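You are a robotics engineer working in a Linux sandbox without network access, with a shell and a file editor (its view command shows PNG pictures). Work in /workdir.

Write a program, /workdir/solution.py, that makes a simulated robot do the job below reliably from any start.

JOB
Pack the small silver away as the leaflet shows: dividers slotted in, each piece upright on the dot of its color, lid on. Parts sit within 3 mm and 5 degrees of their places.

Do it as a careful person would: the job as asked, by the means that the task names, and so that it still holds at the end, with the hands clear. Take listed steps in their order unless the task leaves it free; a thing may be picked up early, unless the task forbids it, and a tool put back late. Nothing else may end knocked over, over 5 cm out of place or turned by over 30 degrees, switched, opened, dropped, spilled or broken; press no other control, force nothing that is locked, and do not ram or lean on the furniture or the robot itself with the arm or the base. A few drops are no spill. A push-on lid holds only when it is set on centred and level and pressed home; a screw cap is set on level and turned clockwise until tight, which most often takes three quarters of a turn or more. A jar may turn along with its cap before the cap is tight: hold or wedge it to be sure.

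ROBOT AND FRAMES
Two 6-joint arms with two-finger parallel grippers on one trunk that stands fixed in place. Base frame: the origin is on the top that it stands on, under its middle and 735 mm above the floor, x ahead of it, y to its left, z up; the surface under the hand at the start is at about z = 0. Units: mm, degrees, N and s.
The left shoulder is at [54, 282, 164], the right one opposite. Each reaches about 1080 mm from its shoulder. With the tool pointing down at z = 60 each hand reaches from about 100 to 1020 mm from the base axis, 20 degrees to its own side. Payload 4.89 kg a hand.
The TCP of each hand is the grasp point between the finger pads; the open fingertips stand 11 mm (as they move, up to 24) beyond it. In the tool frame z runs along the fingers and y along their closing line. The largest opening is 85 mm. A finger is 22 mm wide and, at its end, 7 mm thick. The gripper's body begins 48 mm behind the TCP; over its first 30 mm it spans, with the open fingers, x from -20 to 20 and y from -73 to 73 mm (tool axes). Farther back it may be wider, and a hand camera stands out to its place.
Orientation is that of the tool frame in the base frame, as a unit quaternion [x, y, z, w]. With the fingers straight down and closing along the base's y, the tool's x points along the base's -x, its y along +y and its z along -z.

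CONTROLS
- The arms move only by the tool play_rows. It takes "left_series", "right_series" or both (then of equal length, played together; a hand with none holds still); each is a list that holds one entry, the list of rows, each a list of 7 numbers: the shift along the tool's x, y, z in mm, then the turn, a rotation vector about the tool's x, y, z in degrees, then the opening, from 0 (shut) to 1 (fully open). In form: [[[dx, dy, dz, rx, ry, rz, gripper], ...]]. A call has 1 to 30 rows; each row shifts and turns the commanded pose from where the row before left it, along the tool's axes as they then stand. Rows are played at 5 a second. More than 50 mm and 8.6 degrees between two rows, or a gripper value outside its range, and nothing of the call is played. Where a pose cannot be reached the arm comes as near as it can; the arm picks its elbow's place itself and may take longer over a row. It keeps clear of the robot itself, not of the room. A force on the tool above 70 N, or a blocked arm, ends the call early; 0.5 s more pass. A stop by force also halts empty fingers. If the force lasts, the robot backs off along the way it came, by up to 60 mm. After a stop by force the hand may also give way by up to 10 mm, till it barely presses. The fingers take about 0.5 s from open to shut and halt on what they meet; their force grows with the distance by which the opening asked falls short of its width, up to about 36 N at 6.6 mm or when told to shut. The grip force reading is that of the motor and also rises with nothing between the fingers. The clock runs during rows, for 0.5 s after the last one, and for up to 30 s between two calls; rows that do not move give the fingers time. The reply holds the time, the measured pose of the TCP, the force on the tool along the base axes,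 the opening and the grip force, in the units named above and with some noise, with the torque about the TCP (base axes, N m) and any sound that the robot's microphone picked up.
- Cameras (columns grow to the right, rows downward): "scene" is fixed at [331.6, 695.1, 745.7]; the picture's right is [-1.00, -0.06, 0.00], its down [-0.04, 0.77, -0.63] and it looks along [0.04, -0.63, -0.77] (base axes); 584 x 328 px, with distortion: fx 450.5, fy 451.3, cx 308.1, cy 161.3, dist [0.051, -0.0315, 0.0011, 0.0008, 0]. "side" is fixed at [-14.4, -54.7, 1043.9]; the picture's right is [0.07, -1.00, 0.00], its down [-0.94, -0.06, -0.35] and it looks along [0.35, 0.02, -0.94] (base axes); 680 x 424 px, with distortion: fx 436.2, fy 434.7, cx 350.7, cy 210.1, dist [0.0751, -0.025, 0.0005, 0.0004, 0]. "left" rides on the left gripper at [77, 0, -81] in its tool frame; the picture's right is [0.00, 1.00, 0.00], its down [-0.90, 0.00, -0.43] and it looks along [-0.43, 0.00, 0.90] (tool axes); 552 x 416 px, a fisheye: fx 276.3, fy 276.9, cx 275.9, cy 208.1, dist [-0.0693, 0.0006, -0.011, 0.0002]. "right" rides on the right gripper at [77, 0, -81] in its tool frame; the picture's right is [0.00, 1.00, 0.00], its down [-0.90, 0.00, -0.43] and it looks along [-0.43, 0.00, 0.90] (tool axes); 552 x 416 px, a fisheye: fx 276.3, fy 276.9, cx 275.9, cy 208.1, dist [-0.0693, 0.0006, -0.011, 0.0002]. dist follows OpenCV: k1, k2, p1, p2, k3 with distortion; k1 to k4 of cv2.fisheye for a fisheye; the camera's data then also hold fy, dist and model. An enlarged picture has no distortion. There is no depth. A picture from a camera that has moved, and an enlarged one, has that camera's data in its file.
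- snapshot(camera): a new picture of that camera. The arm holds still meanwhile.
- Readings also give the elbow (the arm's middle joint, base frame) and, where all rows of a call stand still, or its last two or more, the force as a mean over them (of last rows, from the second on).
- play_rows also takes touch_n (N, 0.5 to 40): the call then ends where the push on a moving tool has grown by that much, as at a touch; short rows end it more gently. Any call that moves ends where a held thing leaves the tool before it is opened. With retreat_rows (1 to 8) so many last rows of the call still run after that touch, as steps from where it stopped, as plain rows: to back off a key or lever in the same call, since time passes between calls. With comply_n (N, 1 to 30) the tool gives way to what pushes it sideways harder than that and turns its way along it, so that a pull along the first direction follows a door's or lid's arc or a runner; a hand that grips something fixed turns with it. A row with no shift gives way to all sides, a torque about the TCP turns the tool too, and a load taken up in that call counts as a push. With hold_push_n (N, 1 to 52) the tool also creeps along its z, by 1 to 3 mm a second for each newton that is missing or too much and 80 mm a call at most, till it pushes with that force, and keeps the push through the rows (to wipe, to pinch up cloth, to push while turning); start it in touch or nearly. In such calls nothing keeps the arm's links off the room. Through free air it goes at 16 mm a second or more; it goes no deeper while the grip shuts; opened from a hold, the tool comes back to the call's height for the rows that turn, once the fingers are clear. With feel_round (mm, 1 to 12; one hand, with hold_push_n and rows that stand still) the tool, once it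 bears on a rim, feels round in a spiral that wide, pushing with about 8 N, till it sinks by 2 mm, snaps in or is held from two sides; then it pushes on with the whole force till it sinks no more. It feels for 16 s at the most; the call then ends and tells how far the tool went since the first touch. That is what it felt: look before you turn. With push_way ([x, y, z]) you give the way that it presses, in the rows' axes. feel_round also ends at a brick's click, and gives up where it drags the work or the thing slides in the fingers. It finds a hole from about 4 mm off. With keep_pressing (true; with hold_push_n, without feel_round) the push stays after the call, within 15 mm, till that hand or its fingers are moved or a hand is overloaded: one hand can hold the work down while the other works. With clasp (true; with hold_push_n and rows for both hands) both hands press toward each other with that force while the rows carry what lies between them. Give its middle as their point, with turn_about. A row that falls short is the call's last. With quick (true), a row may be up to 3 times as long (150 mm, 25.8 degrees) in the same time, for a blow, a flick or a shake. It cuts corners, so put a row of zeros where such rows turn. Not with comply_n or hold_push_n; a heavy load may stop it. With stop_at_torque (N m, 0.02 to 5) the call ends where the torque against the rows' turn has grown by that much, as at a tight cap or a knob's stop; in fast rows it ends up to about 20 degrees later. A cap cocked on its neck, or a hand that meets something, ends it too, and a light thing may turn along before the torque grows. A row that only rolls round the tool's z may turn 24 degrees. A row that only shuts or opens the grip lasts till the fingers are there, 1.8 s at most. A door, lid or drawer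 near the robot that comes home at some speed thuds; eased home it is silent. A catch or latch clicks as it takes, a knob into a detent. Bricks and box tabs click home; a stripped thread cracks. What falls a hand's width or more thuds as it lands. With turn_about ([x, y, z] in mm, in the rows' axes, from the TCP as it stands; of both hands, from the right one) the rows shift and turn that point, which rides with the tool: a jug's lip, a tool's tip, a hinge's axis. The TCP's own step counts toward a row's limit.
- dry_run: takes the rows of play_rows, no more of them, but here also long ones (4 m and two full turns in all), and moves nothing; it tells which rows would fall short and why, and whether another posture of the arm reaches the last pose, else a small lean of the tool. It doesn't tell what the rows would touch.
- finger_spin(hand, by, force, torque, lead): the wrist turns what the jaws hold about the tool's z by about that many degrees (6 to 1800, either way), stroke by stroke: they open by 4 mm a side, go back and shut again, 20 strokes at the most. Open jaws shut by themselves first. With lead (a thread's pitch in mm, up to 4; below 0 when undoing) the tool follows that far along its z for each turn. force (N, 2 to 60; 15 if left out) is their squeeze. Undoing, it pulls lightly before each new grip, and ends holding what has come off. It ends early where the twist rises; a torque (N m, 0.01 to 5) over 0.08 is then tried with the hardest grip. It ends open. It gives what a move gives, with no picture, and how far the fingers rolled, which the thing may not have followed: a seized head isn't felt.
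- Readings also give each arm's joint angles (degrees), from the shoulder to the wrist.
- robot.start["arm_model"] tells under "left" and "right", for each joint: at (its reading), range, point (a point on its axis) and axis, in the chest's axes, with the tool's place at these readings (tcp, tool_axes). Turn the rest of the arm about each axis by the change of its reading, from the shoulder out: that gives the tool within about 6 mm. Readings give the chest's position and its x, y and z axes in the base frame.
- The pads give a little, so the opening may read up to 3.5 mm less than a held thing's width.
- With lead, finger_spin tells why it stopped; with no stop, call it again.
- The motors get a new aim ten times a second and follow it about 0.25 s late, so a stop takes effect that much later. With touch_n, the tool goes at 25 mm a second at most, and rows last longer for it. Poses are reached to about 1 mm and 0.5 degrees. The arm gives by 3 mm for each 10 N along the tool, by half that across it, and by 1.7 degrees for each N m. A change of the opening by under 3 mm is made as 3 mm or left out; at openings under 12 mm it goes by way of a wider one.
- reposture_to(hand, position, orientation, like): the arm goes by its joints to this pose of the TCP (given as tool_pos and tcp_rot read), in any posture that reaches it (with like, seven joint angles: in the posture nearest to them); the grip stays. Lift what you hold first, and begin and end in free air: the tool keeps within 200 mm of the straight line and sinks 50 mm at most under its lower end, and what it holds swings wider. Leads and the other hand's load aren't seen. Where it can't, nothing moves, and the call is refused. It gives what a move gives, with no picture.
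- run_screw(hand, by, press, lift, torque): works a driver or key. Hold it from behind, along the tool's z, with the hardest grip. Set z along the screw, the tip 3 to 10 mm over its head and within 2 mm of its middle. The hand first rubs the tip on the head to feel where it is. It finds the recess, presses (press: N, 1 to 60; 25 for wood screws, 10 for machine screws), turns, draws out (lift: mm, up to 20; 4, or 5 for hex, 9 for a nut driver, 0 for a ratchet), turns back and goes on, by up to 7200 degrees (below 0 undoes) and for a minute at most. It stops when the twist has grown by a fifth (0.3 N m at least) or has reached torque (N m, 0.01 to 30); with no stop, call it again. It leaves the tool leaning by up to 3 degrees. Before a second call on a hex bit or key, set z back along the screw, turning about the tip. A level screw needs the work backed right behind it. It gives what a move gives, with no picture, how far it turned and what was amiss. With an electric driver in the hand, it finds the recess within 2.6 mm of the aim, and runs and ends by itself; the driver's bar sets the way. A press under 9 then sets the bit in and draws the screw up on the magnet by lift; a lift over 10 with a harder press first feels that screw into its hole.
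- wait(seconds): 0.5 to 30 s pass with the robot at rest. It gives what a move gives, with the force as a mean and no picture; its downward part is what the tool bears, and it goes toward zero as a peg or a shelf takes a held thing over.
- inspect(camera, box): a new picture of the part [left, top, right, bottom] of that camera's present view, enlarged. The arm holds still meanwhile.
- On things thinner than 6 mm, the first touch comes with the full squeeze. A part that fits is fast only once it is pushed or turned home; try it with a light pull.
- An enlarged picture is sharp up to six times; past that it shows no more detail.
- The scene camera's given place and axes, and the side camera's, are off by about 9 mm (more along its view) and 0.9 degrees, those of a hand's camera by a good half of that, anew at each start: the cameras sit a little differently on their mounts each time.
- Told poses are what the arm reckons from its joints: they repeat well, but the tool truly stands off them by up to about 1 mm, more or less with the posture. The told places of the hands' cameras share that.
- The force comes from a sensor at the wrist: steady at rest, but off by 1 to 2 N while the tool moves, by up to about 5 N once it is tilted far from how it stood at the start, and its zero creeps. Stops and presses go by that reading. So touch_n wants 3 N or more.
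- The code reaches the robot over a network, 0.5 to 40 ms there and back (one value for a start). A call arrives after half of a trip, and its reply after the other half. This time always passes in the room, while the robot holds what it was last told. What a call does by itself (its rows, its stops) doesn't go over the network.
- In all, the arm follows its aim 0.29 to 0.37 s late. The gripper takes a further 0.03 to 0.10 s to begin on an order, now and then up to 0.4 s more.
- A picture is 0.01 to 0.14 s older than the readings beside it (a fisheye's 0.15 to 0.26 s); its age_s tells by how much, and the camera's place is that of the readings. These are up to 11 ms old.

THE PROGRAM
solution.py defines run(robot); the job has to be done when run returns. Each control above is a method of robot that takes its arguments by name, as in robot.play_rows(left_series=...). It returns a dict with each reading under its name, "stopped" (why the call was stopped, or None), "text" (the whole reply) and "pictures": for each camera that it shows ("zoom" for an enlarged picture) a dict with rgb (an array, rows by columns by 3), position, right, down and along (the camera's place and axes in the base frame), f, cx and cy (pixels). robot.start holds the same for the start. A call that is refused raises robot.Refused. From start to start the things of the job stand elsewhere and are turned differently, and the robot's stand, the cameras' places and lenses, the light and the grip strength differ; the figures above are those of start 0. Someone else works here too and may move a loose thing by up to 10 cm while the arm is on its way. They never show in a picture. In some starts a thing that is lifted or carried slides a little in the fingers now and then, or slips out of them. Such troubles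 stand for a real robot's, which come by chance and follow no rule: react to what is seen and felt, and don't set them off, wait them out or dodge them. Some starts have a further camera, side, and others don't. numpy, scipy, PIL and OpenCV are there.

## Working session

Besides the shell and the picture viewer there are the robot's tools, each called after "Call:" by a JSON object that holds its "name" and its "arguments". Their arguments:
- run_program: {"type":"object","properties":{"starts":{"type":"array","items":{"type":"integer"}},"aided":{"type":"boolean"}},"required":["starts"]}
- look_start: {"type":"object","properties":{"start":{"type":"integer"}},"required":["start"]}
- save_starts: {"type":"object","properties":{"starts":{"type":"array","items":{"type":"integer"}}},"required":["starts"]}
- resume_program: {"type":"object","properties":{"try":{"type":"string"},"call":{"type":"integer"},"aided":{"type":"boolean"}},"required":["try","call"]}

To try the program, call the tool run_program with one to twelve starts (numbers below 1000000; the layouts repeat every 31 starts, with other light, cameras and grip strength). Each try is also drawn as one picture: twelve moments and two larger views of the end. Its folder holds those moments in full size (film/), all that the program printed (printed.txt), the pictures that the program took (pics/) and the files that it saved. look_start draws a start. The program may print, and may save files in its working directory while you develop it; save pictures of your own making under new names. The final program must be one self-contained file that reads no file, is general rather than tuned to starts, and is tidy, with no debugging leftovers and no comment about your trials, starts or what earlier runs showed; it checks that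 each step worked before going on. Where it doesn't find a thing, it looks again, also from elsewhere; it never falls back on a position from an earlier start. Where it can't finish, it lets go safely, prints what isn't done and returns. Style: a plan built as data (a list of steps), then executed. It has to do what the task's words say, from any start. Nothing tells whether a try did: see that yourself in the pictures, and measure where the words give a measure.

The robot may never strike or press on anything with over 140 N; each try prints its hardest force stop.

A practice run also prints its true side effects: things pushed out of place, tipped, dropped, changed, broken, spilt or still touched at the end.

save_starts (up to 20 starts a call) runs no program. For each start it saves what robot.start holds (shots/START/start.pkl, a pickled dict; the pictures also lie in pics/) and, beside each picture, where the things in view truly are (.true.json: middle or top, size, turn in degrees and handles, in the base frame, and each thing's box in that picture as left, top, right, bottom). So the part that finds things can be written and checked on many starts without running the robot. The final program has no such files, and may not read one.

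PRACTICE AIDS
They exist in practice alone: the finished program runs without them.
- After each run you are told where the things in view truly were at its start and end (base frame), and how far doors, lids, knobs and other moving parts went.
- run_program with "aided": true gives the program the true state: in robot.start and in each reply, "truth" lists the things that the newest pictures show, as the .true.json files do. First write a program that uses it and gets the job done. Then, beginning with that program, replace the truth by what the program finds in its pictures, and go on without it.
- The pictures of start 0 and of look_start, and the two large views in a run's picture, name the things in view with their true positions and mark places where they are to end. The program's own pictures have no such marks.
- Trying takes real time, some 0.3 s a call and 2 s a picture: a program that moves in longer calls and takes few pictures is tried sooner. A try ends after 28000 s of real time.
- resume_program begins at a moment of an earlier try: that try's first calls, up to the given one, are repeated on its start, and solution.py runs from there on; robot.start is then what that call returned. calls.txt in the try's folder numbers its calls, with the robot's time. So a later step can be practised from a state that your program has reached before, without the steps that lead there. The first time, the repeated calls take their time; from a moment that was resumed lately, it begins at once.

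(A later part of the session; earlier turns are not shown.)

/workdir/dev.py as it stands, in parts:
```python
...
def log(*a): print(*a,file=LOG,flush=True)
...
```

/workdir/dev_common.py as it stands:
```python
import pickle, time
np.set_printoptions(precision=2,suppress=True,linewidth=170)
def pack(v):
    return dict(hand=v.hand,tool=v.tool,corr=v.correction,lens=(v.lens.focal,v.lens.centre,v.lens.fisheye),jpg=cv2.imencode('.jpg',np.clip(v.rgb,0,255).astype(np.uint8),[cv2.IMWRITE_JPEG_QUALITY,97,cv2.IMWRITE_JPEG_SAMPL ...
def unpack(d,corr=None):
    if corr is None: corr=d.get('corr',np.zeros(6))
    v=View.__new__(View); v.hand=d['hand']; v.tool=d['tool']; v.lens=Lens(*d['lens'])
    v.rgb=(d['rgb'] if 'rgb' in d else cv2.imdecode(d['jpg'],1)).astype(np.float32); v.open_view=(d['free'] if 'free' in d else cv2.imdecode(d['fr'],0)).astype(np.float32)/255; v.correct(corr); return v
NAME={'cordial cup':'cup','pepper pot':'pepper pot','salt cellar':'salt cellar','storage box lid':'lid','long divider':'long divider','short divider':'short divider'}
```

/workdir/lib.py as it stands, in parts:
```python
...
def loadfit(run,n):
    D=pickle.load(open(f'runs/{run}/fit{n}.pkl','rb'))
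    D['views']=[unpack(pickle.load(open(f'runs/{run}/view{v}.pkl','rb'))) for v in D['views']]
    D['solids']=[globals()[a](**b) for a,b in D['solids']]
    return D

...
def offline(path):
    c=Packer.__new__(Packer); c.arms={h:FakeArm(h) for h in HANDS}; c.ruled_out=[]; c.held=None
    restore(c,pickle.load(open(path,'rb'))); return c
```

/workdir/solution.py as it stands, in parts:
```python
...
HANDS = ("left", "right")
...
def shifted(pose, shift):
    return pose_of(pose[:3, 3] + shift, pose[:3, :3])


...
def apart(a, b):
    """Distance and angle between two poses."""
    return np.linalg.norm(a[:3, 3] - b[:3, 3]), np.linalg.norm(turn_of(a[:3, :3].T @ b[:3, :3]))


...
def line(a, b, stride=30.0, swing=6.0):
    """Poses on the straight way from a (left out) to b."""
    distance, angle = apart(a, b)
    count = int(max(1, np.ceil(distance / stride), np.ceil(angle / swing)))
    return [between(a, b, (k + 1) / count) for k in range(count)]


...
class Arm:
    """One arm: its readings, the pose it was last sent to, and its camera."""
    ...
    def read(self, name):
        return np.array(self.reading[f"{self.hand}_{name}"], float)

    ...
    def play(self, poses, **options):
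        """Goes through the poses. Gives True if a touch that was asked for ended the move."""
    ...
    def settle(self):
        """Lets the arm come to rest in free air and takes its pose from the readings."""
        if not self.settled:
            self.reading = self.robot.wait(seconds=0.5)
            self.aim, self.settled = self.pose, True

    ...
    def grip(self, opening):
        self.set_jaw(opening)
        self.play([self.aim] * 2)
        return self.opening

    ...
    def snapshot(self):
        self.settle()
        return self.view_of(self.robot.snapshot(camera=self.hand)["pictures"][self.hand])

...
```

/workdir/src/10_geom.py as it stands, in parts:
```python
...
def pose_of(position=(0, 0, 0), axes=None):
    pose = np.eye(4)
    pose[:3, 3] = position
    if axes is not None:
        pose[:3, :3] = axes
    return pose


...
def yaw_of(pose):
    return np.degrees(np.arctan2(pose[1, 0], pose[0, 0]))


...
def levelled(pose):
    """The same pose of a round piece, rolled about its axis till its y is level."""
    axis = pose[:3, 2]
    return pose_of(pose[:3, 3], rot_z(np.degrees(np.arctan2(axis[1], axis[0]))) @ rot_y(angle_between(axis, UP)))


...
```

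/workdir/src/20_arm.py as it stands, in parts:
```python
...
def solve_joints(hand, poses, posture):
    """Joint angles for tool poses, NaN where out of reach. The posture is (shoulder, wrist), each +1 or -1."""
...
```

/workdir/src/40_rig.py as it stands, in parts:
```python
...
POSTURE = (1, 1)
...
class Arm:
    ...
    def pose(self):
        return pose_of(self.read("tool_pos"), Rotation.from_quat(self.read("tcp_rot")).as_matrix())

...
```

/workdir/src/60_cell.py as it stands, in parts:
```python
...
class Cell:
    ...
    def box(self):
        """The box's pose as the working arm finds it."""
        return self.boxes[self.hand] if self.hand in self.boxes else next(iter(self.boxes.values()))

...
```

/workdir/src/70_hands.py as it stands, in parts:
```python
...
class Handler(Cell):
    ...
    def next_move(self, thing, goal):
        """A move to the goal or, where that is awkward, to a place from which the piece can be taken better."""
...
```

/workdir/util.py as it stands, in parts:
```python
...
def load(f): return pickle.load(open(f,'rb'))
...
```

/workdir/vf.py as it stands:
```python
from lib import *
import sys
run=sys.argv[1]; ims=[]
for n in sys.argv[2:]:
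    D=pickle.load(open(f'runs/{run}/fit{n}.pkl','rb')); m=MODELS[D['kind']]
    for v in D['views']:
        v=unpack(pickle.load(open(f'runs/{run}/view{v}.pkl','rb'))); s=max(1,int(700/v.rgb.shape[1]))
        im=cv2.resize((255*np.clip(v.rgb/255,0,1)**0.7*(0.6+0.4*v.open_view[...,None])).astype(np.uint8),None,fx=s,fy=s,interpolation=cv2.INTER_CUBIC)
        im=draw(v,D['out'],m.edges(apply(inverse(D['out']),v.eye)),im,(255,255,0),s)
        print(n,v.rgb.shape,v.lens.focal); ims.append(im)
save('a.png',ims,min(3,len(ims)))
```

```bash
cd /workdir; cat > seg.sh <<'E'
#!/bin/bash
# seg.sh run 'from' 'to' : condensed log of a stretch
sed -n "/== $2/,/== $3/p" runs/$1/log.txt | awk '/check_hold|fit_held|<listcomp>/{k=$2; s=$0; sub(/.*sh=/,"",s); v=s+0; if(k!=pk){if(best)print best; print; best="";bv=-1} else if(v>bv){bv=v;best=" best" $0} pk=k; next} {if(best)print best; best=""; pk=""; print}' | grep -vE "^ state|box_in" | sed -E 's/ +/ /g; s/moved=/mv/; s/yaw=/y/g; s/tilt=/t/g' | cut -c1-${4:-170}
E
chmod +x seg.sh; ./seg.sh 019_start4 "pack cup 5" "take" | head -70
```

```text
== pack cup 5 of 6 c585 519s
 fit178 c591 measure cup sh=0.66 at=[ 192.4 -346. 35.9] mv[-0.1 -0. -0.1] 0.3deg t0.3 y0.0 err=[-0.6 -0. -0.1] tt0 ty-96.0
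 fit179 c591 brought_to_rest cup sh=0.62 at=[ 192.7 -345.8 36. ] mv[0.3 0.3 0. ] 0.0deg t0.0 y114.3 err=[-0.3 0.2 0. ] tt0 ty-96.0
 next_move c591 0.8s cup [ 192.66 -345.76 36. ] tilt 0 -> left cost 2.6/1.2 slant 30 legs 2 goals 1 [205.3 105.1 48.33]
 fit180 c595 confirm cup sh=0.98 at=[ 192.2 -345.6 36. ] mv[-0.5 0.1 0. ] 0.0deg t0.0 y54.3 err=[-0.8 0.4 0. ] tt0 ty-96.0
 fit181 c605 confirm cup sh=0.98 at=[ 191.8 -345.6 36. ] mv[-0.3 0.1 0. ] 1.5deg t0.0 y52.8 err=[-1.2 0.4 0. ] tt0 ty-96.0
!! STOP 607 stopped in row 13 (left hand): the held thing left the tool; the commanded pose is now the measured one
STOP 607 time: 810.5
left_tool_pos: [196.5, -339.6, 153.2]
left_tcp_rot: [-0.438, 0.86, -0.118, -0.232]
left_wrist_force: [-0.1, 0.0, 0.8]
left_torque: [0.08, -0.04, -0.02]
left_opening: 0.0
left_grip_force: 23.2
left_joint angles: [61.4, 33.5, 0.0, 83.9, 131.4, 63.0, 118.8]
left_elbow: [165.9, 210.9, 517.9]
right_tool_pos: [-267.9, -681.8, 270.1]
right_tcp_rot: [0.984, 0.175, 0.0, 0.002]
right_wrist_force: [0.5, 0.0, 0.2]
right_torque: [0.0, 0.02, -0.03]
right_opening: 85.3
right_grip_force: 0.0
right_joint angles: [-160.2, -12.0, 0.0, 112.0, 99.9, 89.8, -0.4]
right_elbow: [146.0, -395.9, 580.1]
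left joints allow a turn about the tool's z of: [290.0, -50.0]
chest position: [-0.1, 0.1, 164.0]
chest axes: [[1.0, 0.0, 0.0], [0.0, 1.0, 0.0], [0.0, 0.0, 1.0]]
stopped in row 13 (left hand): the held thing left the tool; the commanded pose is now the measured one
!! pack cup 5 of 6: the left arm was stopped in row 13 (left hand): the held thing left the tool; the commanded pose is now the measured one
 stock2 c619 3 ['cup']
 candidates c619 1.6s cup [ 192. -382. 19.]90?
 fit182 c627 measure cup sh=0.59 at=[ 191.8 -381.4 19.2] mv[-0.2 0.6 0.2] 1.3deg t88.7 y-89.9 err=[-0.2 -0.4 0.2] tt89 ty-179.0
 fit183 c627 brought_to_rest cup sh=0.48 at=[ 191.6 -381.3 18.6] mv[-0.2 0.1 0. ] 0.0deg t89.0 y-89.8 err=[-0.4 -0.3 -0.4] tt89 ty-179.0
 dry 631 left hand would fall short: row 13 (row 13: the arm would meet the other arm; short by 6.0 mm and 7.0 degrees; no clear posture reaches the last pose from here; 
 dry 632 left hand would fall short: row 13 (row 13: the arm would meet the other arm; short by 12.0 mm and 4.0 degrees; no clear posture reaches the last pose from here;
 dry 633 left hand would fall short: row 14 (row 14: the arm would meet the other arm; short by 4.0 mm and 7.0 degrees; no clear posture reaches the last pose from here; 
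 dry 634 left hand would fall short: row 16 (row 16: the arm would meet the other arm; short by 7.0 mm and 7.0 degrees; no clear posture reaches the last pose from here; 
 dry 635 left hand would fall short: row 14 (row 14: the arm would meet the other arm; short by 4.0 mm and 2.0 degrees; no clear posture reaches the last pose from here; 
!! pack cup 5 of 6: no way for the left arm
 dry 639 left hand would fall short: row 7 (row 7: the arm would meet the robot's body; short by 4.0 mm and 2.0 degrees; no clear posture reaches the last pose from here;
 dry 640 left hand would fall short: row 9, 10 (row 9: the arm would meet the robot's body; short by 7.0 mm and 1.0 degrees; no clear posture reaches the last pose from h
 dry 641 left hand would fall short: row 7 (row 7: the arm would meet the robot's body; short by 4.0 mm and 1.0 degrees; no clear posture reaches the last pose from here;
 dry 642 left hand would fall short: row 8 (row 8: the arm would meet the robot's body; short by 5.0 mm and 2.0 degrees; no clear posture reaches the last pose from here;
 dry 643 left hand would fall short: row 7 (row 7: the arm would meet the robot's body; short by 11.0 mm and 3.0 degrees; no clear posture reaches the last pose from here
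!! pack cup 5 of 6: no way for the left arm
 fit184 c650 measure cup sh=0.57 at=[ 191.5 -381.5 19.1] mv[-0. -0.2 0.1] 1.5deg t88.5 y-89.9 err=[-0.5 -0.5 0.1] tt89 ty-179.0
 fit185 c650 brought_to_rest cup sh=0.47 at=[ 191.4 -381.5 18.6] mv[-0.2 0.1 0. ] 0.2deg t89.0 y-89.9 err=[-0.6 -0.5 -0.4] tt89 ty-179.0
 next_move c650 1.3s cup [ 191.36 -381.47 18.61] tilt 89 -> right cost 13.1/9.5 slant 135 legs 4 goals 16 [ 226. -288. 27.]
 fit186 c659 confirm cup sh=0.68 at=[ 191.3 -381.2 18.6] mv[-0.1 0.2 0. ] 0.1deg t89.0 y4.0 err=[-0.7 -0.2 -0.4] tt89 ty-179.0
 fit187 c669 confirm cup sh=0.67 at=[ 191.6 -381. 18.6] mv[0.3 0.2 0. ] 0.1deg t89.0 y3.9 err=[-0.4 -0. -0.4] tt89 ty-179.0
 pick c671 19.1s opening 36.0 F [ 0.4 -3.3 -1. ]
 fit188 c676 fit_held cup sh=0.08 at=[ 226.8 -287.7 110.7] mv[ 0.2 0.7 -0. ] 0.0deg t90.1 y105.2 err=[ 8.8 1.3 10.7] tt53 ty153.0
 best fit209 c676 fit_held cup sh=0.37 at=[ 223.1 -288.4 114.3] mv[-2.5 0. -1.8] 8.8deg t105.3 y179.0 err=[ 5.1 0.6 14.3] tt53 ty153.0
 fit217 c679 fit_held cup sh=0.34 at=[ 226.1 -286.8 110.8] mv[ 0. 0.4 -0. ] 0.0deg t89.7 y-41.7 err=[ 9.1 0.2 11.8] tt38 ty158.0
 best fit224 c679 fit_held cup sh=0.51 at=[ 221.8 -287.2 104.6] mv[-4.1 0. -1.4] 13.2deg t83.5 y-7.9 err=[ 4.8 -0.2 5.6] tt38 ty158.0
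!! pack cup 5 of 6: the cup does not sit in the fingers as it should
 fit246 c680 fit_held cup sh=0.37 at=[ 226.1 -286.8 110.8] mv[ 0.1 0.4 -0. ] 0.0deg t89.7 y-41.7 err=[ 9.1 0.2 11.8] tt38 ty158.0
 best fit251 c680 fit_held cup sh=0.50 at=[ 221.2 -287.1 103.6] mv[-4.7 0.1 -8.4] 11.7deg t85.0 y-3.9 err=[ 4.2 -0.1 4.6] tt38 ty158.0
!! pack cup 5 of 6: no way to set the cup down
 fit275 c681 fit_held cup sh=0.37 at=[ 226.1 -286.8 110.8] mv[ 0. 0.4 -0. ] 0.0deg t89.7 y-41.7 err=[ 9.1 0.2 11.8] tt38 ty158.0
 best fit280 c681 fit_held cup sh=0.52 at=[ 221.3 -287.2 103.9] mv[-4.5 0. -8.1] 12.1deg t84.7 y-12.9 err=[ 4.3 -0.2 4.9] tt38 ty158.0
!! pack cup 5 of 6: no way to set the cup down
 fit304 c682 fit_held cup sh=0.37 at=[ 226.1 -286.8 110.8] mv[ 0.1 0.4 -0. ] 0.0deg t89.7 y-41.7 err=[ 9.1 0.2 11.8] tt38 ty158.0
 best fit305 c682 fit_held cup sh=0.48 at=[ 221.8 -287. 104.9] mv[-4.3 0.3 -5.9] 8.7deg t81.0 y-2.0 err=[4.8 0. 5.9] tt38 ty158.0
!! pack cup 5 of 6: no way to set the cup down
 fit333 c683 fit_held cup sh=0.34 at=[ 226.1 -286.7 110.8] mv[ 0. 0.5 -0. ] 0.0deg t89.7 y-41.7 err=[ 9.1 0.3 11.8] tt38 ty158.0
 best fit350 c683 fit_held cup sh=0.55 at=[ 222.2 -286.6 105.7] mv[-3.7 0.6 -2.5] 5.2deg t79.9 y1.1 err=[5.2 0.4 6.7] tt38 ty158.0
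 call 688 {'touch_n': 5} pos [195.4, -375.2, 52.7] F [0.5, -3.7, -0.8] T [0.2, -0.08, -0.08] touch []
 lower c688 2.3s short 20.8 goal [ 191.59 -381.04 18.61] 3.86
 put_back c690 10.8s done
```

```bash
cd /workdir && ./seg.sh 019_start15 "pack cup 2" "pack cup 3" | head -22;  ./seg.sh 019_start15 "pack cup 5" "take" | head -34 | cut -c1-150
```

```text
== pack cup 2 of 6 c433 391s
 fit70 c439 measure cup sh=0.82 at=[ 350.6 -157.8 36.2] mv[0.6 0.2 0.2] 0.2deg t0.2 y0.0 err=[-0.4 0.2 0.2] tt0 ty-90.0
 fit71 c439 brought_to_rest cup sh=0.84 at=[ 350.6 -157.8 36. ] mv[0. 0. 0.] 0.0deg t0.0 y148.6 err=[-0.4 0.2 0. ] tt0 ty-90.0
 next_move c439 0.5s cup [ 350.59 -157.75 36. ] tilt 0 -> right cost 1.7/0.0 slant 0 legs 2 goals 1 [264.85 -10.95 48.26]
 fit72 c443 confirm cup sh=0.88 at=[ 350.5 -158. 36. ] mv[-0.1 -0.2 0. ] 0.0deg t0.0 y133.6 err=[-0.5 0. 0. ] tt0 ty-90.0
 fit73 c453 confirm cup sh=0.82 at=[ 350.4 -157.9 36. ] mv[-0.1 0.1 0. ] 0.0deg t0.0 y133.6 err=[-0.6 0.1 0. ] tt0 ty-90.0
 pick c455 9.5s opening 36.3 F [-0.3 -1.3 -0.8]
 fit74 c459 fit_held cup sh=0.31 at=[264.2 -11. 120.1] mv[-0.9 -0. 0.6] 0.0deg t0.3 y164.9 err=[-0.8 -0. -3.9] tt0 ty-60.0
 best fit89 c459 fit_held cup sh=0.82 at=[270.2 -12.5 130.9] mv[10.6 -3. 16.6] 0.3deg t14.4 y164.9 err=[ 5.2 -1.5 6.9] tt0 ty-60.0
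!! pack cup 2 of 6: no way to set the cup down
 fit103 c460 fit_held cup sh=0.76 at=[266.2 -11.7 124.8] mv[-0. 0. 0.] 0.0deg t0.8 y164.9 err=[ 1.2 -0.7 0.8] tt0 ty-60.0
 best fit112 c460 fit_held cup sh=0.72 at=[265.1 -11.5 123.7] mv[-3.1 0.8 -1.4] 5.6deg t0.6 y164.9 err=[ 0.1 -0.5 -0.3] tt0 ty-60.0
 call 472 {'touch_n': 5} pos [321.1, -206.1, 61.3] F [0.2, -1.6, 0.5] T [0.24, 0.01, 0.03] touch []
 lower c472 7.1s short 1.5 goal [ 322. -208. 36.] 135.00
 put_back c474 13.0s done
 fit132 c482 measure cup sh=0.74 at=[ 81.3 -91.9 28.4] mv[ 0.1 -0.5 0.4] 0.4deg t0.4 y0.0 err=[0.3 0.1 0.4] tt0 ty-168.0
 fit133 c482 brought_to_rest cup sh=0.74 at=[ 81.4 -91.9 28. ] mv[ 0.1 -0. 0. ] 0.0deg t0.0 y156.6 err=[ 0.4 0.1 -0. ] tt0 ty-168.0
 next_move c482 0.4s cup [ 81.41 -91.93 28. ] tilt 0 -> right cost 1.9/0.2 slant 0 legs 2 goals 1 [264.85 -10.95 48.26]
 fit134 c487 confirm cup sh=0.86 at=[ 81.1 -92. 28. ] mv[-0.3 -0. 0. ] 0.0deg t0.0 y156.6 err=[ 0.1 0. -0. ] tt0 ty-168.0
 fit135 c497 confirm cup sh=0.72 at=[ 80.9 -91.9 28. ] mv[-0.2 0.1 0. ] 0.0deg t0.0 y156.6 err=[-0.1 0.1 -0. ] tt0 ty-168.0
 pick c499 12.2s opening 37.3 F [-0.4 -1.2 0.2]
 fit136 c503 fit_held cup sh=0.74 at=[264.4 -11.5 120.1] mv[-0.1 -0.2 -0.1] 0.0deg t0.0 y135.0 err=[-0.6 -0.5 0.1] tt0 ty171.0
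== pack cup 5 of 6 c614 521s
 fit237 c620 measure cup sh=0.77 at=[ 427.7 -326.6 35.9] mv[-0.3 -0.6 -0.1] 0.3deg t0.3 y0.0 err=[-0.3 0.4 -0.1] tt0 ty-135.0
 fit238 c620 brought_to_rest cup sh=0.79 at=[ 427.6 -326.6 36. ] mv[-0.1 -0. 0. ] 0.0deg t0.0 y165.5 err=[-0.4 0.4 0. ] tt0 ty-135.0
 next_move c620 0.7s cup [ 427.65 -326.61 36. ] tilt 0 -> right cost 1.6/0.0 slant 0 legs 2 goals 1 [204.93 105.09 48.26]
 fit239 c624 confirm cup sh=0.89 at=[ 428. -326.2 36. ] mv[0.3 0.4 0. ] 0.0deg t0.0 y60.5 err=[-0. 0.8 0. ] tt0 ty-135.0
 fit240 c634 confirm cup sh=0.83 at=[ 427.7 -326.7 36. ] mv[-0.3 -0.4 0. ] 0.0deg t0.0 y60.5 err=[-0.3 0.3 0. ] tt0 ty-135.0
 pick c636 10.9s opening 36.1 F [ 0.3 -1.2 -0.5]
 fit241 c640 fit_held cup sh=0.42 at=[204.1 106. 119.6] mv[-0.8 0.8 0.7] 0.0deg t0.3 y134.9 err=[-0.9 1. -4.4] tt0 ty-60.0
 best fit242 c640 fit_held cup sh=0.84 at=[205.6 104.1 124.7] mv[ 0.7 -1.1 5.8] 0.6deg t0.3 y134.9 err=[ 0.6 -0.9 0.7] tt0 ty-60.0
!! pack cup 5 of 6: no way to set the cup down
 fit270 c641 fit_held cup sh=0.88 at=[205.6 104. 124.7] mv[-0. -0. -0.] 0.0deg t0.3 y134.9 err=[ 0.6 -1. 0.7] tt0 ty-60.0
 call 653 {'touch_n': 5} pos [418.8, -285.7, 55.9] F [-0.6, -1.5, 0.3] T [0.24, -0.09, 0.02] touch []
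 lower c653 6.6s short -3.8 goal [ 418. -288. 36.] 75.00
 put_back c655 12.5s done
 fit271 c662 measure cup sh=0.86 at=[ 418.4 -286.4 36. ] mv[ 0.4 -0.9 -0. ] 0.1deg t0.1 y-0.0 err=[-0.6 0.6 -0. ] tt0 ty-120.0
 fit272 c662 brought_to_rest cup sh=0.88 at=[ 418.4 -286.5 36. ] mv[ 0. -0. 0.] 0.0deg t0.0 y-161.4 err=[-0.6 0.5 0. ] tt0 ty-120.0
 next_move c662 0.6s cup [ 418.36 -286.45 36. ] tilt 0 -> right cost 1.6/0.0 slant 0 legs 2 goals 1 [204.93 105.09 48.26]
 fit273 c666 confirm cup sh=0.88 at=[ 418.4 -286.5 36. ] mv[ 0. -0.1 0. ] 0.0deg t0.0 y63.6 err=[-0.6 0.5 0. ] tt0 ty-120.0
 fit274 c676 confirm cup sh=0.82 at=[ 418.5 -286.2 36. ] mv[0.1 0.3 0. ] 0.0deg t0.0 y63.6 err=[-0.5 0.8 0. ] tt0 ty-120.0
 pick c678 10.9s opening 37.3 F [-0.6 -1.9 -1. ]
 fit275 c682 fit_held cup sh=0.69 at=[205.6 104.8 120.4] mv[-0.2 -0.5 -0.2] 0.0deg t0.2 y119.9 err=[-0.4 -0.2 0.4] tt0 ty-64.0
 best fit277 c682 fit_held cup sh=0.88 at=[206. 104.1 121.3] mv[ 0.3 -1.2 3.7] 0.6deg t0.7 y119.9 err=[ 0. -0.9 1.3] tt0 ty-64.0
 call 692 {'touch_n': 5} pos [206.1, 104.9, 78.1] F [-0.2, -1.6, 1.2] T [0.3, -0.06, 0.01] touch []
 lower c692 7.9s short -0.1 goal [204.93 105.09 48.26] 119.96
 fit304 c701 measure cup sh=0.83 at=[205.5 105. 48.1] mv[ 0.6 -0.1 0.1] 0.5deg t0.5 y0.0 err=[-0.5 -0. 0.1] tt0 ty-64.0
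 fit305 c701 brought_to_rest cup sh=0.94 at=[205.5 105.1 48. ] mv[-0.1 0.1 0. ] 0.0deg t0.0 y141.9 err=[-0.5 0.1 0. ] tt0 ty-64.0
== pack cup 6 of 6 c701 590s
 fit306 c708 measure cup sh=0.60 at=[ 108.6 -285.3 18.6] mv[-0.3 -0.3 -0.4] 1.5deg t89.1 y170.6 err=[-0.4 -0.3 0.6] tt89 ty79.0
 fit307 c708 brought_to_rest cup sh=0.59 at=[ 108.6 -285.3 18.6] mv[-0. 0. 0.] 0.0deg t89.0 y171.2 err=[-0.4 -0.3 0.6] tt89 ty79.0
 next_move c708 2.6s cup [ 108.55 -285.3 18.61] tilt 89 -> None
!! pack cup 6 of 6: no way to take the cup
 fit308 c716 measure cup sh=0.58 at=[ 108.6 -285.4 18.5] mv[ 0. -0.1 -0.5] 1.5deg t89.0 y170.5 err=[-0.4 -0.4 0.5] tt89 ty79.0
 fit309 c716 brought_to_rest cup sh=0.56 at=[ 108.6 -285.4 18.6] mv[-0. -0. 0.] 0.0deg t89.0 y171.1 err=[-0.4 -0.4 0.6] tt89 ty79.0
 next_move c716 1.2s cup [ 108.57 -285.38 18.61] tilt 89 -> None
```

```bash
cd /workdir && ls shots/15 shots/15/pics && python3 -c "
import json;d=json.load(open('shots/15/pics/000_scene.true.json'));print(type(d));x=d if isinstance(d,list) else d[list(d)[0]];print(x[5:12])" | cut -c1-1500; python3 - <<'E'
import sys; sys.path.insert(0,'/workdir')
from lib import *
for r,s in [('019_start15',701),('019_start6',None),('018_start29',None)]:
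    import glob
    f=sorted(glob.glob(f'runs/{r}/state*.pkl'),key=lambda f:int(f.split('state')[1][:-4]))[1]
    c=offline(f); print(f,np.round(c.mat.pose[:3,3]),round(yaw_of(c.mat.pose)),np.round(c.mat.size),np.round(c.box[:3,3]),np.round(c.leaflet[0].pose[:3,3]))
E
```

```text
shots/15:
pics
start.pkl

shots/15/pics:
000_left.json
000_left.png
000_left.true.json
000_right.json
000_right.png
000_right.true.json
000_scene.json
000_scene.png
000_scene.true.json
000_side.json
000_side.png
000_side.true.json
<class 'dict'>
runs/019_start15/state195.pkl [316.  48.   0.] 0 [318. 798.  16.] [235.  47.  20.] [577.  94. 115.]
runs/019_start6/state234.pkl [316. -53.   0.] 0 [318. 800.  16.] [236. -53.  20.] [575. -70. 115.]
runs/018_start29/state196.pkl [316.  -2.   0.] 90 [798. 318.  16.] [235.  -3.  20.] [577. -54. 115.]Traceback (most recent call last):
  File "<string>", line 2, in <module>
    import json;d=json.load(open('shots/15/pics/000_scene.true.json'));print(type(d));x=d if isinstance(d,list) else d[list(d)[0]];print(x[5:12])
                                                                                                                                         ~^^^^^^
TypeError: 'float' object is not subscriptable
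```

```bash
cd /workdir && ./seg.sh 019_start6 "pack cup 6" "pack pep" | head -16 | cut -c1-150;  ./seg.sh 019_start6 "pack lid" "take" | head -24 | cut -c1-150; grep -B4 -A1 "!!" runs/019_start10/log.txt | cut -c1-200 | head -8;  grep -B3 -A1 "!!" runs/019_start16/log.txt | cut -c1-200 | head -6
```

```text
== pack cup 6 of 6 c649 562s
 fit222 c656 measure cup sh=0.57 at=[ 209.3 -484. 18.7] mv[ 0.7 -0.5 -0.3] 1.7deg t89.0 y-100.7 err=[ 0.3 -1. 0.7] tt89 ty168.0
 fit223 c656 brought_to_rest cup sh=0.57 at=[ 209.3 -484. 18.6] mv[-0. 0. 0.] 0.0deg t89.0 y-101.4 err=[ 0.3 -1. 0.6] tt89 ty168.0
 next_move c656 0.5s cup [ 209.26 -484. 18.61] tilt 89 -> right cost 7.7/5.8 slant 30 legs 4 goals 1 [265.93 4.95 48.07]
 fit224 c661 confirm cup sh=0.73 at=[ 209.2 -484. 18.6] mv[-0. -0. 0.] 0.5deg t89.0 y-101.9 err=[ 0.2 -1. 0.6] tt89 ty168.0
 fit225 c671 confirm cup sh=0.68 at=[ 209.4 -484.2 18.6] mv[ 0.1 -0.1 0. ] 0.5deg t89.0 y-101.4 err=[ 0.4 -1.2 0.6] tt89 ty168.0
 pick c673 13.3s opening 36.3 F [ 2.8 -4.6 -3.9]
 fit226 c679 fit_held cup sh=0.12 at=[263. 6.2 123.8] mv[ 1.1 0.5 -0. ] 0.0deg t0.6 y120.2 err=[ 9. -10.8 -4.2] tt32 ty43.0
 best fit250 c679 fit_held cup sh=0.44 at=[255.5 14.2 111.4] mv[-2. 0.7 -4.5] 5.7deg t21.3 y120.8 err=[ 1.5 -2.8 -16.6] tt32 ty43.0
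!! pack cup 6 of 6: the cup does not sit in the fingers as it should
 fit255 c680 fit_held cup sh=0.12 at=[263. 6.2 123.8] mv[ 1. 0.5 -0. ] 0.0deg t0.6 y120.2 err=[ 9. -10.8 -4.2] tt32 ty43.0
 best fit279 c680 fit_held cup sh=0.43 at=[253.9 15.5 110.2] mv[-3.6 2. -5.7] 5.6deg t19.4 y120.5 err=[ -0.1 -1.5 -17.8] tt32 ty43.0
 call 692 {'touch_n': 5} pos [322.1, -295.3, 71.7] F [0.3, -1.9, 1.4] T [0.26, 0.03, 0.04] touch []
 lower c692 7.5s short 0.9 goal [ 322. -288. 36.] 90.00
 put_back c694 14.7s done
 fit284 c701 measure cup sh=0.50 at=[ 325.5 -301.3 26.7] mv[-0.6 0.7 -0.3] 5.2deg t88.8 y-87.5 err=[ 0.5 -0.3 -0.3] tt89 ty5.0
== pack lid 1 of 1 c957 815s
 fit403 c963 measure lid sh=0.01 at=[414.7 -49.6 40.9] mv[6.7 0.4 0.9] 1.4deg t0.2 y-88.4 err=[ 22.7 -41.6 0.9] tt0 ty-90.0
 fit404 c969 measure lid sh=0.07 at=[408.7 -50.2 42.2] mv[ 0.7 -0.2 2.2] 0.7deg t0.6 y-90.1 err=[ 16.9 -42.2 2.2] tt0 ty-90.0
!! pack lid 1 of 1: a lid is not where it was
 stock2 c978 3 ['lid']
 candidates c978 2.0s lid [396. -8. 40.]0! [392. -38. 40.]0? [392. -78. 40.]0?
 fit405 c984 measure lid sh=0.81 at=[392.7 -8.5 40.1] mv[-3.3 -0.5 0.1] 0.3deg t0.1 y-90.1 err=[ 0.7 -0.5 0.1] tt0 ty-90.0
 next_move c984 0.0s lid [392.71 -8.51 40.05] tilt 0 -> right cost 0.8/0.4 slant 0 legs 2 goals 1 [235.88 -53.03 51.07]
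 fit406 c988 confirm lid sh=0.52 at=[392.1 -8.3 40.1] mv[-0.6 0.3 0. ] 0.0deg t0.1 y-90.1 err=[ 0.1 -0.3 0.1] tt0 ty-90.0
 fit407 c996 confirm lid sh=0.37 at=[392.9 -9.4 40.1] mv[ 0.2 -0.9 0. ] 0.1deg t0.1 y-90.0 err=[ 0.9 -1.4 0.1] tt0 ty-90.0
 pick c998 11.0s opening 23.8 F [ 0.6 0.1 -1.5]
 fit408 c1002 fit_held lid sh=0.30 at=[236.3 -52.2 122.6] mv[ 0. 0.5 -0. ] 0.0deg t0.1 y-90.1 err=[ 1.3 0.8 -0.4] tt0 ty-90.0
 best fit410 c1002 fit_held lid sh=0.50 at=[238.7 -52.7 120.4] mv[ 2.4 -0. 0.8] 3.7deg t3.8 y-90.1 err=[ 2.9 0.3 -2.6] tt0 ty-90.0
!! pack lid 1 of 1: the lid does not sit in the fingers as it should
 fit437 c1003 fit_held lid sh=0.31 at=[236.3 -52.2 122.7] mv[0. 0.5 0. ] 0.0deg t0.1 y-90.1 err=[ 1.3 0.8 -0.3] tt0 ty-90.0
 best fit447 c1003 fit_held lid sh=0.53 at=[233.1 -52.7 121.4] mv[ 3. -0. 1.4] 6.5deg t1.0 y-90.0 err=[-1.8 0.1 -1.6] tt0 ty-90.0
 call 1015 {'touch_n': 5} pos [395.4, -7.7, 102.3] F [0.5, 0.4, -0.9] T [-0.05, 0.06, 0.01] touch []
 lower c1015 8.5s short -1.2 goal [392.71 -8.51 40.05] -90.08
 put_back c1017 15.1s done
 fit466 c1024 measure lid sh=0.60 at=[395.6 -7.9 39.9] mv[2.8 0.3 1.1] 0.3deg t0.1 y-90.4 err=[ 1.6 0. -0.1] tt0 ty-90.0
 next_move c1024 0.0s lid [395.6 -7.93 39.92] tilt 0 -> right cost 0.1/0.1 slant 0 legs 2 goals 1 [235.88 -53.03 51.07]
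 fit467 c1028 confirm lid sh=0.52 at=[394.8 -8.1 39.9] mv[-0.8 -0.1 0. ] 0.1deg t0.1 y-90.3 err=[ 0.8 -0.1 -0.1] tt0 ty-90.0
 fit468 c1038 confirm lid sh=0.41 at=[399.2 -9.2 39.9] mv[ 3.6 -1.2 0. ] 0.0deg t0.1 y-90.4 err=[ 5.2 -1.2 -0.1] tt0 ty-90.0
 pick c1040 11.0s opening 23.8 F [ 0.4 -0.1 -1.9]
   dry 578 right hand would fall short: row 14 (row 14: the arm would meet the robot's body; short by 3.0 mm and 6.0 degrees; no clear posture reaches the last pose from here; it does with the tool tu
   dry 579 right hand would fall short: row 15 (row 15: the arm would meet the robot's body; short by 3.0 mm and 7.0 degrees; no clear posture reaches the last pose from here; it does with the tool tu
   dry 580 right hand would fall short: row 15 (row 15: the arm would meet the robot's body; short by 4.0 mm and 3.0 degrees; no clear posture reaches the last pose from here; it does with the tool tu
   dry 581 right hand would fall short: row 15 (row 15: the arm would meet the robot's body; short by 3.0 mm and 4.0 degrees; no clear posture reaches the last pose from here; it does with the tool tu
!! pack cup 5 of 6: no way for the right arm
 state581
--
 press_home c960 1.7s short 0.1
  fit182 c611 confirm cup sh=0.45 at=[ 232.  -382.4   18.6] moved=[0.  0.7 0. ] 0.2deg tilt=89.0 yaw=9.0 err=[-0.   0.6  0.6] ttilt=89 tyaw=3.0
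  fit183 c621 confirm cup sh=0.84 at=[ 232.  -382.2   18.6] moved=[0.1 0.2 0. ] 0.2deg tilt=89.0 yaw=8.9 err=[0.  0.8 0.6] ttilt=89 tyaw=3.0
 pick c623 14.6s opening 36.7 F [10.2 -7.8 -5.3]
!! pack cup 6 of 6: the right arm did not get to its pose
  fit184 c629 fit_held cup sh=0.24 at=[253.9 108.3 128.3] moved=[-0.   0.5 -0.2] 0.0deg tilt=1.2 yaw=75.8 err=[ 1.9  9.3 -1.7] ttilt=18 tyaw=-56.0
--
```

```bash
cd /workdir && ./seg.sh 019_start16 "pack cup 6" "pack pep" | head -14 | cut -c1-150; cat > t12.py <<'E'
from lib import *
for run,st,n,home in [('019_start6',649,223,(266,5)),('019_start16',None,181,(265,105)),('019_start4',643,185,(205,105))]:
    if st is None: st=max(int(f.split('state')[1][:-4]) for f in glob.glob(f'runs/{run}/state*.pkl') if int(f.split('state')[1][:-4])<611)
    c=offline(f'runs/{run}/state{st}.pkl'); D=loadfit(run,n); t=min(c.things,key=lambda t:np.linalg.norm(t.centre-D['out'][:3,3])); t.pose=levelled(D['out'])
    m=c.next_move(t,pose_of((*home,48))); tool=m.fetch.pose@m.grasp.tool
    print(run,t.centre,t.pose[:3,2].round(2),m.fetch.hand,round(m.cost,1),'tool z',tool[:3,2].round(2),'x',tool[:3,0].round(2),np.round(m.fetch.shifts).tolist(),solve_joints(m.fetch.hand,tool,POSTURE).round())
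E
python3 t12.py; python3 vf.py 019_start16 183 184 >/dev/null; cp tmp/a.png tmp/b.png;  python3 vf.py 019_start6 225 226 >/dev/null; python3 -c "
import cv2,numpy as np;i=np.hstack([cv2.imread('tmp/b.png'),cv2.imread('tmp/a.png')]);cv2.imwrite('tmp/a.png',cv2.resize(i,None,fx=.7,fy=.7,interpolation=cv2.INTER_AREA))"
```

```text
== pack cup 6 of 6 c599 520s
 fit180 c605 measure cup sh=0.65 at=[ 231.9 -383.2 19. ] mv[-0. -0.4 0. ] 4.9deg t88.6 y-82.4 err=[-0.1 -0.2 1. ] tt89 ty3.0
 fit181 c605 brought_to_rest cup sh=0.59 at=[ 231.9 -383.1 18.6] mv[0. 0.1 0. ] 0.2deg t89.0 y-84.5 err=[-0.1 -0.1 0.6] tt89 ty3.0
 next_move c605 1.7s cup [ 231.94 -383.14 18.61] tilt 89 -> right cost 14.4/6.2 slant 60 legs 4 goals 1 [264.97 104.93 48.88]
 fit182 c611 confirm cup sh=0.45 at=[ 232. -382.4 18.6] mv[0. 0.7 0. ] 0.2deg t89.0 y9.0 err=[-0. 0.6 0.6] tt89 ty3.0
 fit183 c621 confirm cup sh=0.84 at=[ 232. -382.2 18.6] mv[0.1 0.2 0. ] 0.2deg t89.0 y8.9 err=[0. 0.8 0.6] tt89 ty3.0
 pick c623 14.6s opening 36.7 F [10.2 -7.8 -5.3]
!! pack cup 6 of 6: the right arm did not get to its pose
 fit184 c629 fit_held cup sh=0.24 at=[253.9 108.3 128.3] mv[-0. 0.5 -0.2] 0.0deg t1.2 y75.8 err=[ 1.9 9.3 -1.7] tt18 ty-56.0
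 best fit201 c629 fit_held cup sh=1.00 at=[252.3 100.9 130.7] mv[-0.3 -1.4 1.5] 0.3deg t14.6 y76.1 err=[0.3 1.9 0.7] tt18 ty-56.0
 call 641 {'touch_n': 5} pos [219.6, -198.8, 69.9] F [-0.8, 2.2, 1.9] T [-0.2, -0.21, 0.23] touch []
 lower c641 7.1s short 1.5 goal [ 210. -208. 36.] 45.00
 put_back c643 14.2s done
 fit213 c650 measure cup sh=0.83 at=[ 209. -210.9 36.4] mv[0.2 0.9 0.4] 0.1deg t0.1 y0.0 err=[-0. 0.1 0.4] tt0 ty-88.0
019_start6 [ 209.26 -484.     18.61] [-0.2  -0.98  0.02] right 7.3 tool z [ 0.17  0.84 -0.52] x [0.1  0.5  0.86] [[0.0, 0.0, 0.0], [0.0, 0.0, 4.0], [-7.0, -34.0, 4.0], [-7.0, -34.0, 92.0]] [[-96.   8. 145.  94.  86.   3.]]
019_start16 [ 231.94 -383.14   18.61] [ 0.1  -1.    0.02] right 13.3 tool z [-0.27  0.46 -0.85] x [-0.05 -0.88 -0.47] [[0.0, 0.0, 0.0], [0.0, 0.0, 4.0], [3.0, -34.0, 4.0], [3.0, -34.0, 92.0]] [[ -54.  -18.  153.  103.   87. -146.]]
019_start4 [ 191.36 -381.47   18.61] [ 0.   -1.    0.02] right 13.1 tool z [-0.18 -0.72 -0.67] x [ 0.18 -0.69  0.7 ] [[0.0, 0.0, 0.0], [0.0, 0.0, 4.0], [6.0, 23.0, 25.0], [6.0, 23.0, 92.0]] [[ 21.  -5. 155. 118. 127. -64.]]
```

View /workdir/tmp/a.png

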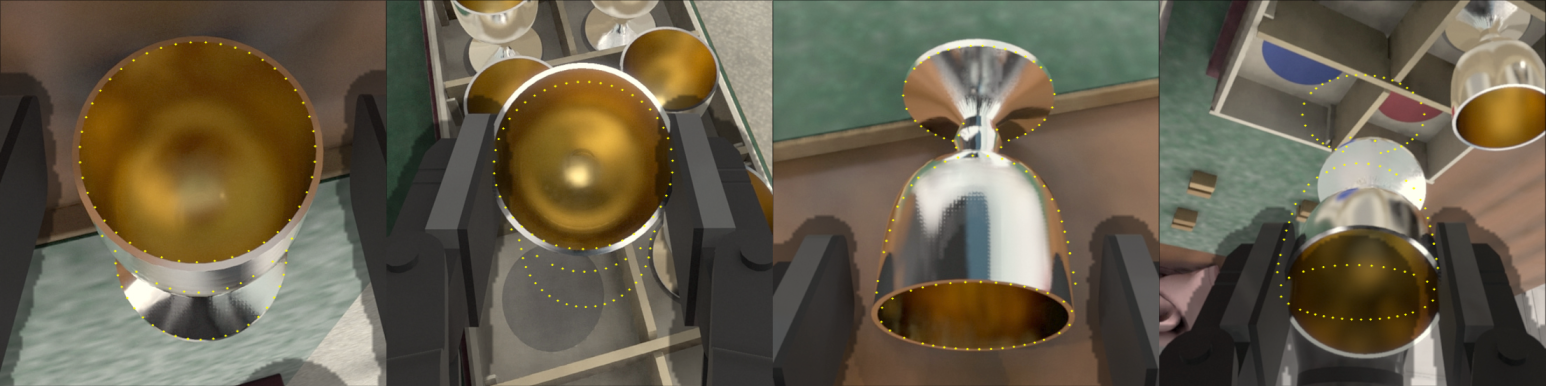

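```bash
cd /workdir && sed -n '619,630p' runs/019_start16/calls.txt; cat > tmp/ex.py <<'E'
def run(robot):
    np.set_printoptions(precision=1,suppress=True)
    start=dict(robot.start,pictures={h:robot.snapshot(camera=h)['pictures'][h] for h in HANDS})
    class R:
        def __getattr__(s,n): return start if n=='start' else getattr(robot,n)
    arm=Arm(R(),'right'); p0=arm.pose
    def show(tag):
        o=robot.snapshot(camera='right'); c=min([t for t in o['truth'] if 'cup' in t['name']],key=lambda t:np.linalg.norm(t['centre']-arm.pose[:3,3]))
        print(tag,arm.pose[:3,3]-p0[:3,3],round(apart(arm.pose,p0)[1],1),'F',arm.read('wrist_force'),arm.read('torque')*100,'op',arm.opening,arm.joints,c['centre'],c['tilt'],c['yaw'])
    show('at'); arm.grip(0); show('shut')
    for s in [(0,0,4),(1,-12,4),(3,-34,4),(3,-34,30),(3,-34,60),(3,-34,92)]:
        arm.play(line(arm.aim,shifted(p0,s),7)); show(s)
    arm.settle(); show('rest')
    robot.inspect(camera='scene',box=[300,0,450,100])
    if 'side' in robot.start.get('pictures',{}): pass
E
cat src/*.py tmp/ex.py > solution.py
```

```text
619 805.2 s play_rows
620 806.2 s wait
621 806.2 s inspect
622 807.7 s play_rows
623 812.0 s play_rows
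624 813.1 s wait
625 813.2 s dry_run
626 819.8 s play_rows
627 822.0 s play_rows
628 823.0 s wait
629 823.0 s inspect
630 827.5 s play_rows
```

Call:
{"name": "resume_program", "arguments": {"try": "019_start16", "call": 621, "aided": true}}

```text
start 16: the program ran to its end; ended at 817 s after 20 calls; force stops 0; side effects: cup piece is still touched; picture: runs/020_start16/film.png
truly, at the start (base frame, mm): long divider middle [315.0, 257.0, 23.0], turned 0.0 degrees; short divider middle [240.0, 317.0, 23.0], turned 0.0 degrees; short divider middle [240.0, 377.0, 23.0], turned 0.0 degrees; short divider middle [390.0, 317.0, 23.0], turned 0.0 degrees; short divider middle [390.0, 377.0, 23.0], turned 0.0 degrees; salt cellar middle [48.0, -201.0, 24.0], turned -113.0 degrees; cordial cup middle [169.0, -174.0, 36.0], turned 4.0 degrees; cordial cup middle [397.0, -243.0, 36.0], turned 83.0 degrees; cordial cup middle [351.0, -158.0, 36.0], turned -90.0 degrees; pepper pot middle [299.0, -190.0, 36.0], turned 1.0 degrees; pepper pot middle [385.0, -301.0, 36.0], turned -91.0 degrees; cordial cup middle [95.0, 29.0, 28.0], turned -61.0 degrees; cordial cup middle [232.0, -383.0, 18.0], turned 3.0 degrees; cordial cup middle [93.0, -130.0, 28.0], turned -116.0 degrees; salt cellar middle [429.0, -158.0, 32.0], turned -90.0 degrees; storage box lid middle [403.0, 47.0, 52.0], turned -90.0 degrees
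truly, at the end (base frame, mm): long divider middle [235.0, 47.0, 35.0], turned -90.0 degrees; short divider middle [235.0, -39.0, 35.0], turned 0.0 degrees; short divider middle [236.0, 77.0, 35.0], turned 0.0 degrees; short divider middle [235.0, 19.0, 35.0], turned 0.0 degrees; short divider middle [235.0, 135.0, 35.0], turned 0.0 degrees; salt cellar middle [48.0, -201.0, 24.0], turned -113.0 degrees; cordial cup middle [264.0, 47.0, 48.0], turned 59.0 degrees; cordial cup middle [205.0, 105.0, 48.0], turned 132.0 degrees; cordial cup middle [264.0, -12.0, 48.0], turned -67.0 degrees; pepper pot middle [299.0, -190.0, 36.0], turned 1.0 degrees; pepper pot middle [385.0, -301.0, 36.0], turned -91.0 degrees; cordial cup middle [205.0, -11.0, 48.0], turned -67.0 degrees; cordial cup middle [237.0, -422.0, 101.0], turned -19.0 degrees; cordial cup middle [205.0, 48.0, 48.0], turned -154.0 degrees; salt cellar middle [429.0, -158.0, 32.0], turned -90.0 degrees; storage box lid middle [403.0, 47.0, 52.0], turned -90.0 degrees
at [0. 0. 0.] 0.0 F [ 1.8 -0.6  0.4] [ 5. 18. 12.] op 51.3 [ -53.9  -18.4  153.4  102.7   86.5 -146. ] [232.0, -383.0, 18.0] 89 3.0
shut [ 0.  -0.1  0.1] 0.1 F [ 1.6 -0.6  0.8] [ 3. 17. 11.] op 36.7 [ -53.9  -18.4  153.4  102.7   86.5 -146. ] [232.0, -383.0, 18.0] 89 3.0
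(0, 0, 4) [ 0.1 -0.1  3.2] 0.2 F [ 1.6 -1.1 -0.3] [12. 18.  8.] op 36.7 [ -53.9  -19.1  153.1  101.7   86.5 -146. ] [232.0, -383.0, 22.0] 89 3.0
(1, -12, 4) [  1.3 -12.    3. ] 0.0 F [ 1.5 -0.3 -0.2] [ 0. 18. 10.] op 36.7 [ -55.4  -17.6  152.3  102.4   87.2 -147.2] [233.0, -395.0, 21.0] 89 3.0
(3, -34, 4) [  3.4 -34.1   3.6] 0.0 F [ 1.6 -0.6 -0.1] [ 4. 19. 11.] op 36.7 [ -57.9  -14.9  150.8  103.4   88.6 -149.3] [235.0, -417.0, 22.0] 89 3.0
(3, -34, 30) [  3.1 -33.6  30.1] 0.1 F [ 1.5 -0.5 -0.5] [ 7. 17.  8.] op 36.7 [ -57.9  -19.8  148.2   96.    88.6 -149.3] [235.0, -417.0, 48.0] 89 3.0
(3, -34, 60) [  2.9 -33.6  59.7] 0.0 F [ 1.7 -0.3 -0.2] [ 2. 18.  9.] op 36.7 [ -57.9  -23.9  145.1   88.7   88.6 -149.4] [235.0, -417.0, 78.0] 89 3.0
(3, -34, 92) [  5.7 -36.1  90.9] 1.4 F [ 9.5 -7.9 -5.4] [-34.  -9. -25.] op 36.7 [ -58.1  -27.7  141.5   82.6   88.2 -149. ] [237.0, -422.0, 101.0] 72 -19.0
rest [  5.7 -36.1  90.9] 1.4 F [ 9.4 -7.9 -5.4] [-33. -11. -25.] op 36.7 [ -58.1  -27.7  141.5   82.6   88.3 -149. ] [237.0, -422.0, 101.0] 72 -19.0
```

```bash
cd /workdir && ls runs/020_start16/pics runs/020_start16/film | grep -v json | tr '\n' ' '; python3 - <<'E'
import cv2,glob,numpy as np
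f=sorted(glob.glob('runs/020_start16/film/*.png')); p=sorted(glob.glob('runs/020_start16/pics/*right.png'))
a=[cv2.imread(x) for x in (f[-1],p[-1])]; print([i.shape for i in a])
a=[cv2.resize(i,(int(i.shape[1]*520/i.shape[0]),520)) for i in a]; cv2.imwrite('tmp/a.png',np.hstack(a))
E
```

```text
runs/020_start16/film: 00_0s.png 01_23s.png 02_65s.png 03_96s.png 04_140s.png 05_197s.png 06_274s.png 07_340s.png 08_468s.png 09_584s.png 10_761s.png 11_817s.png  runs/020_start16/pics: 672_zoom.png 673_left.png 674_right.png 675_right.png 677_right.png 679_right.png 681_right.png 683_right.png 685_right.png 687_right.png 689_right.png 691_right.png 692_zoom.png [(400, 640, 3), (416, 552, 3)]
```

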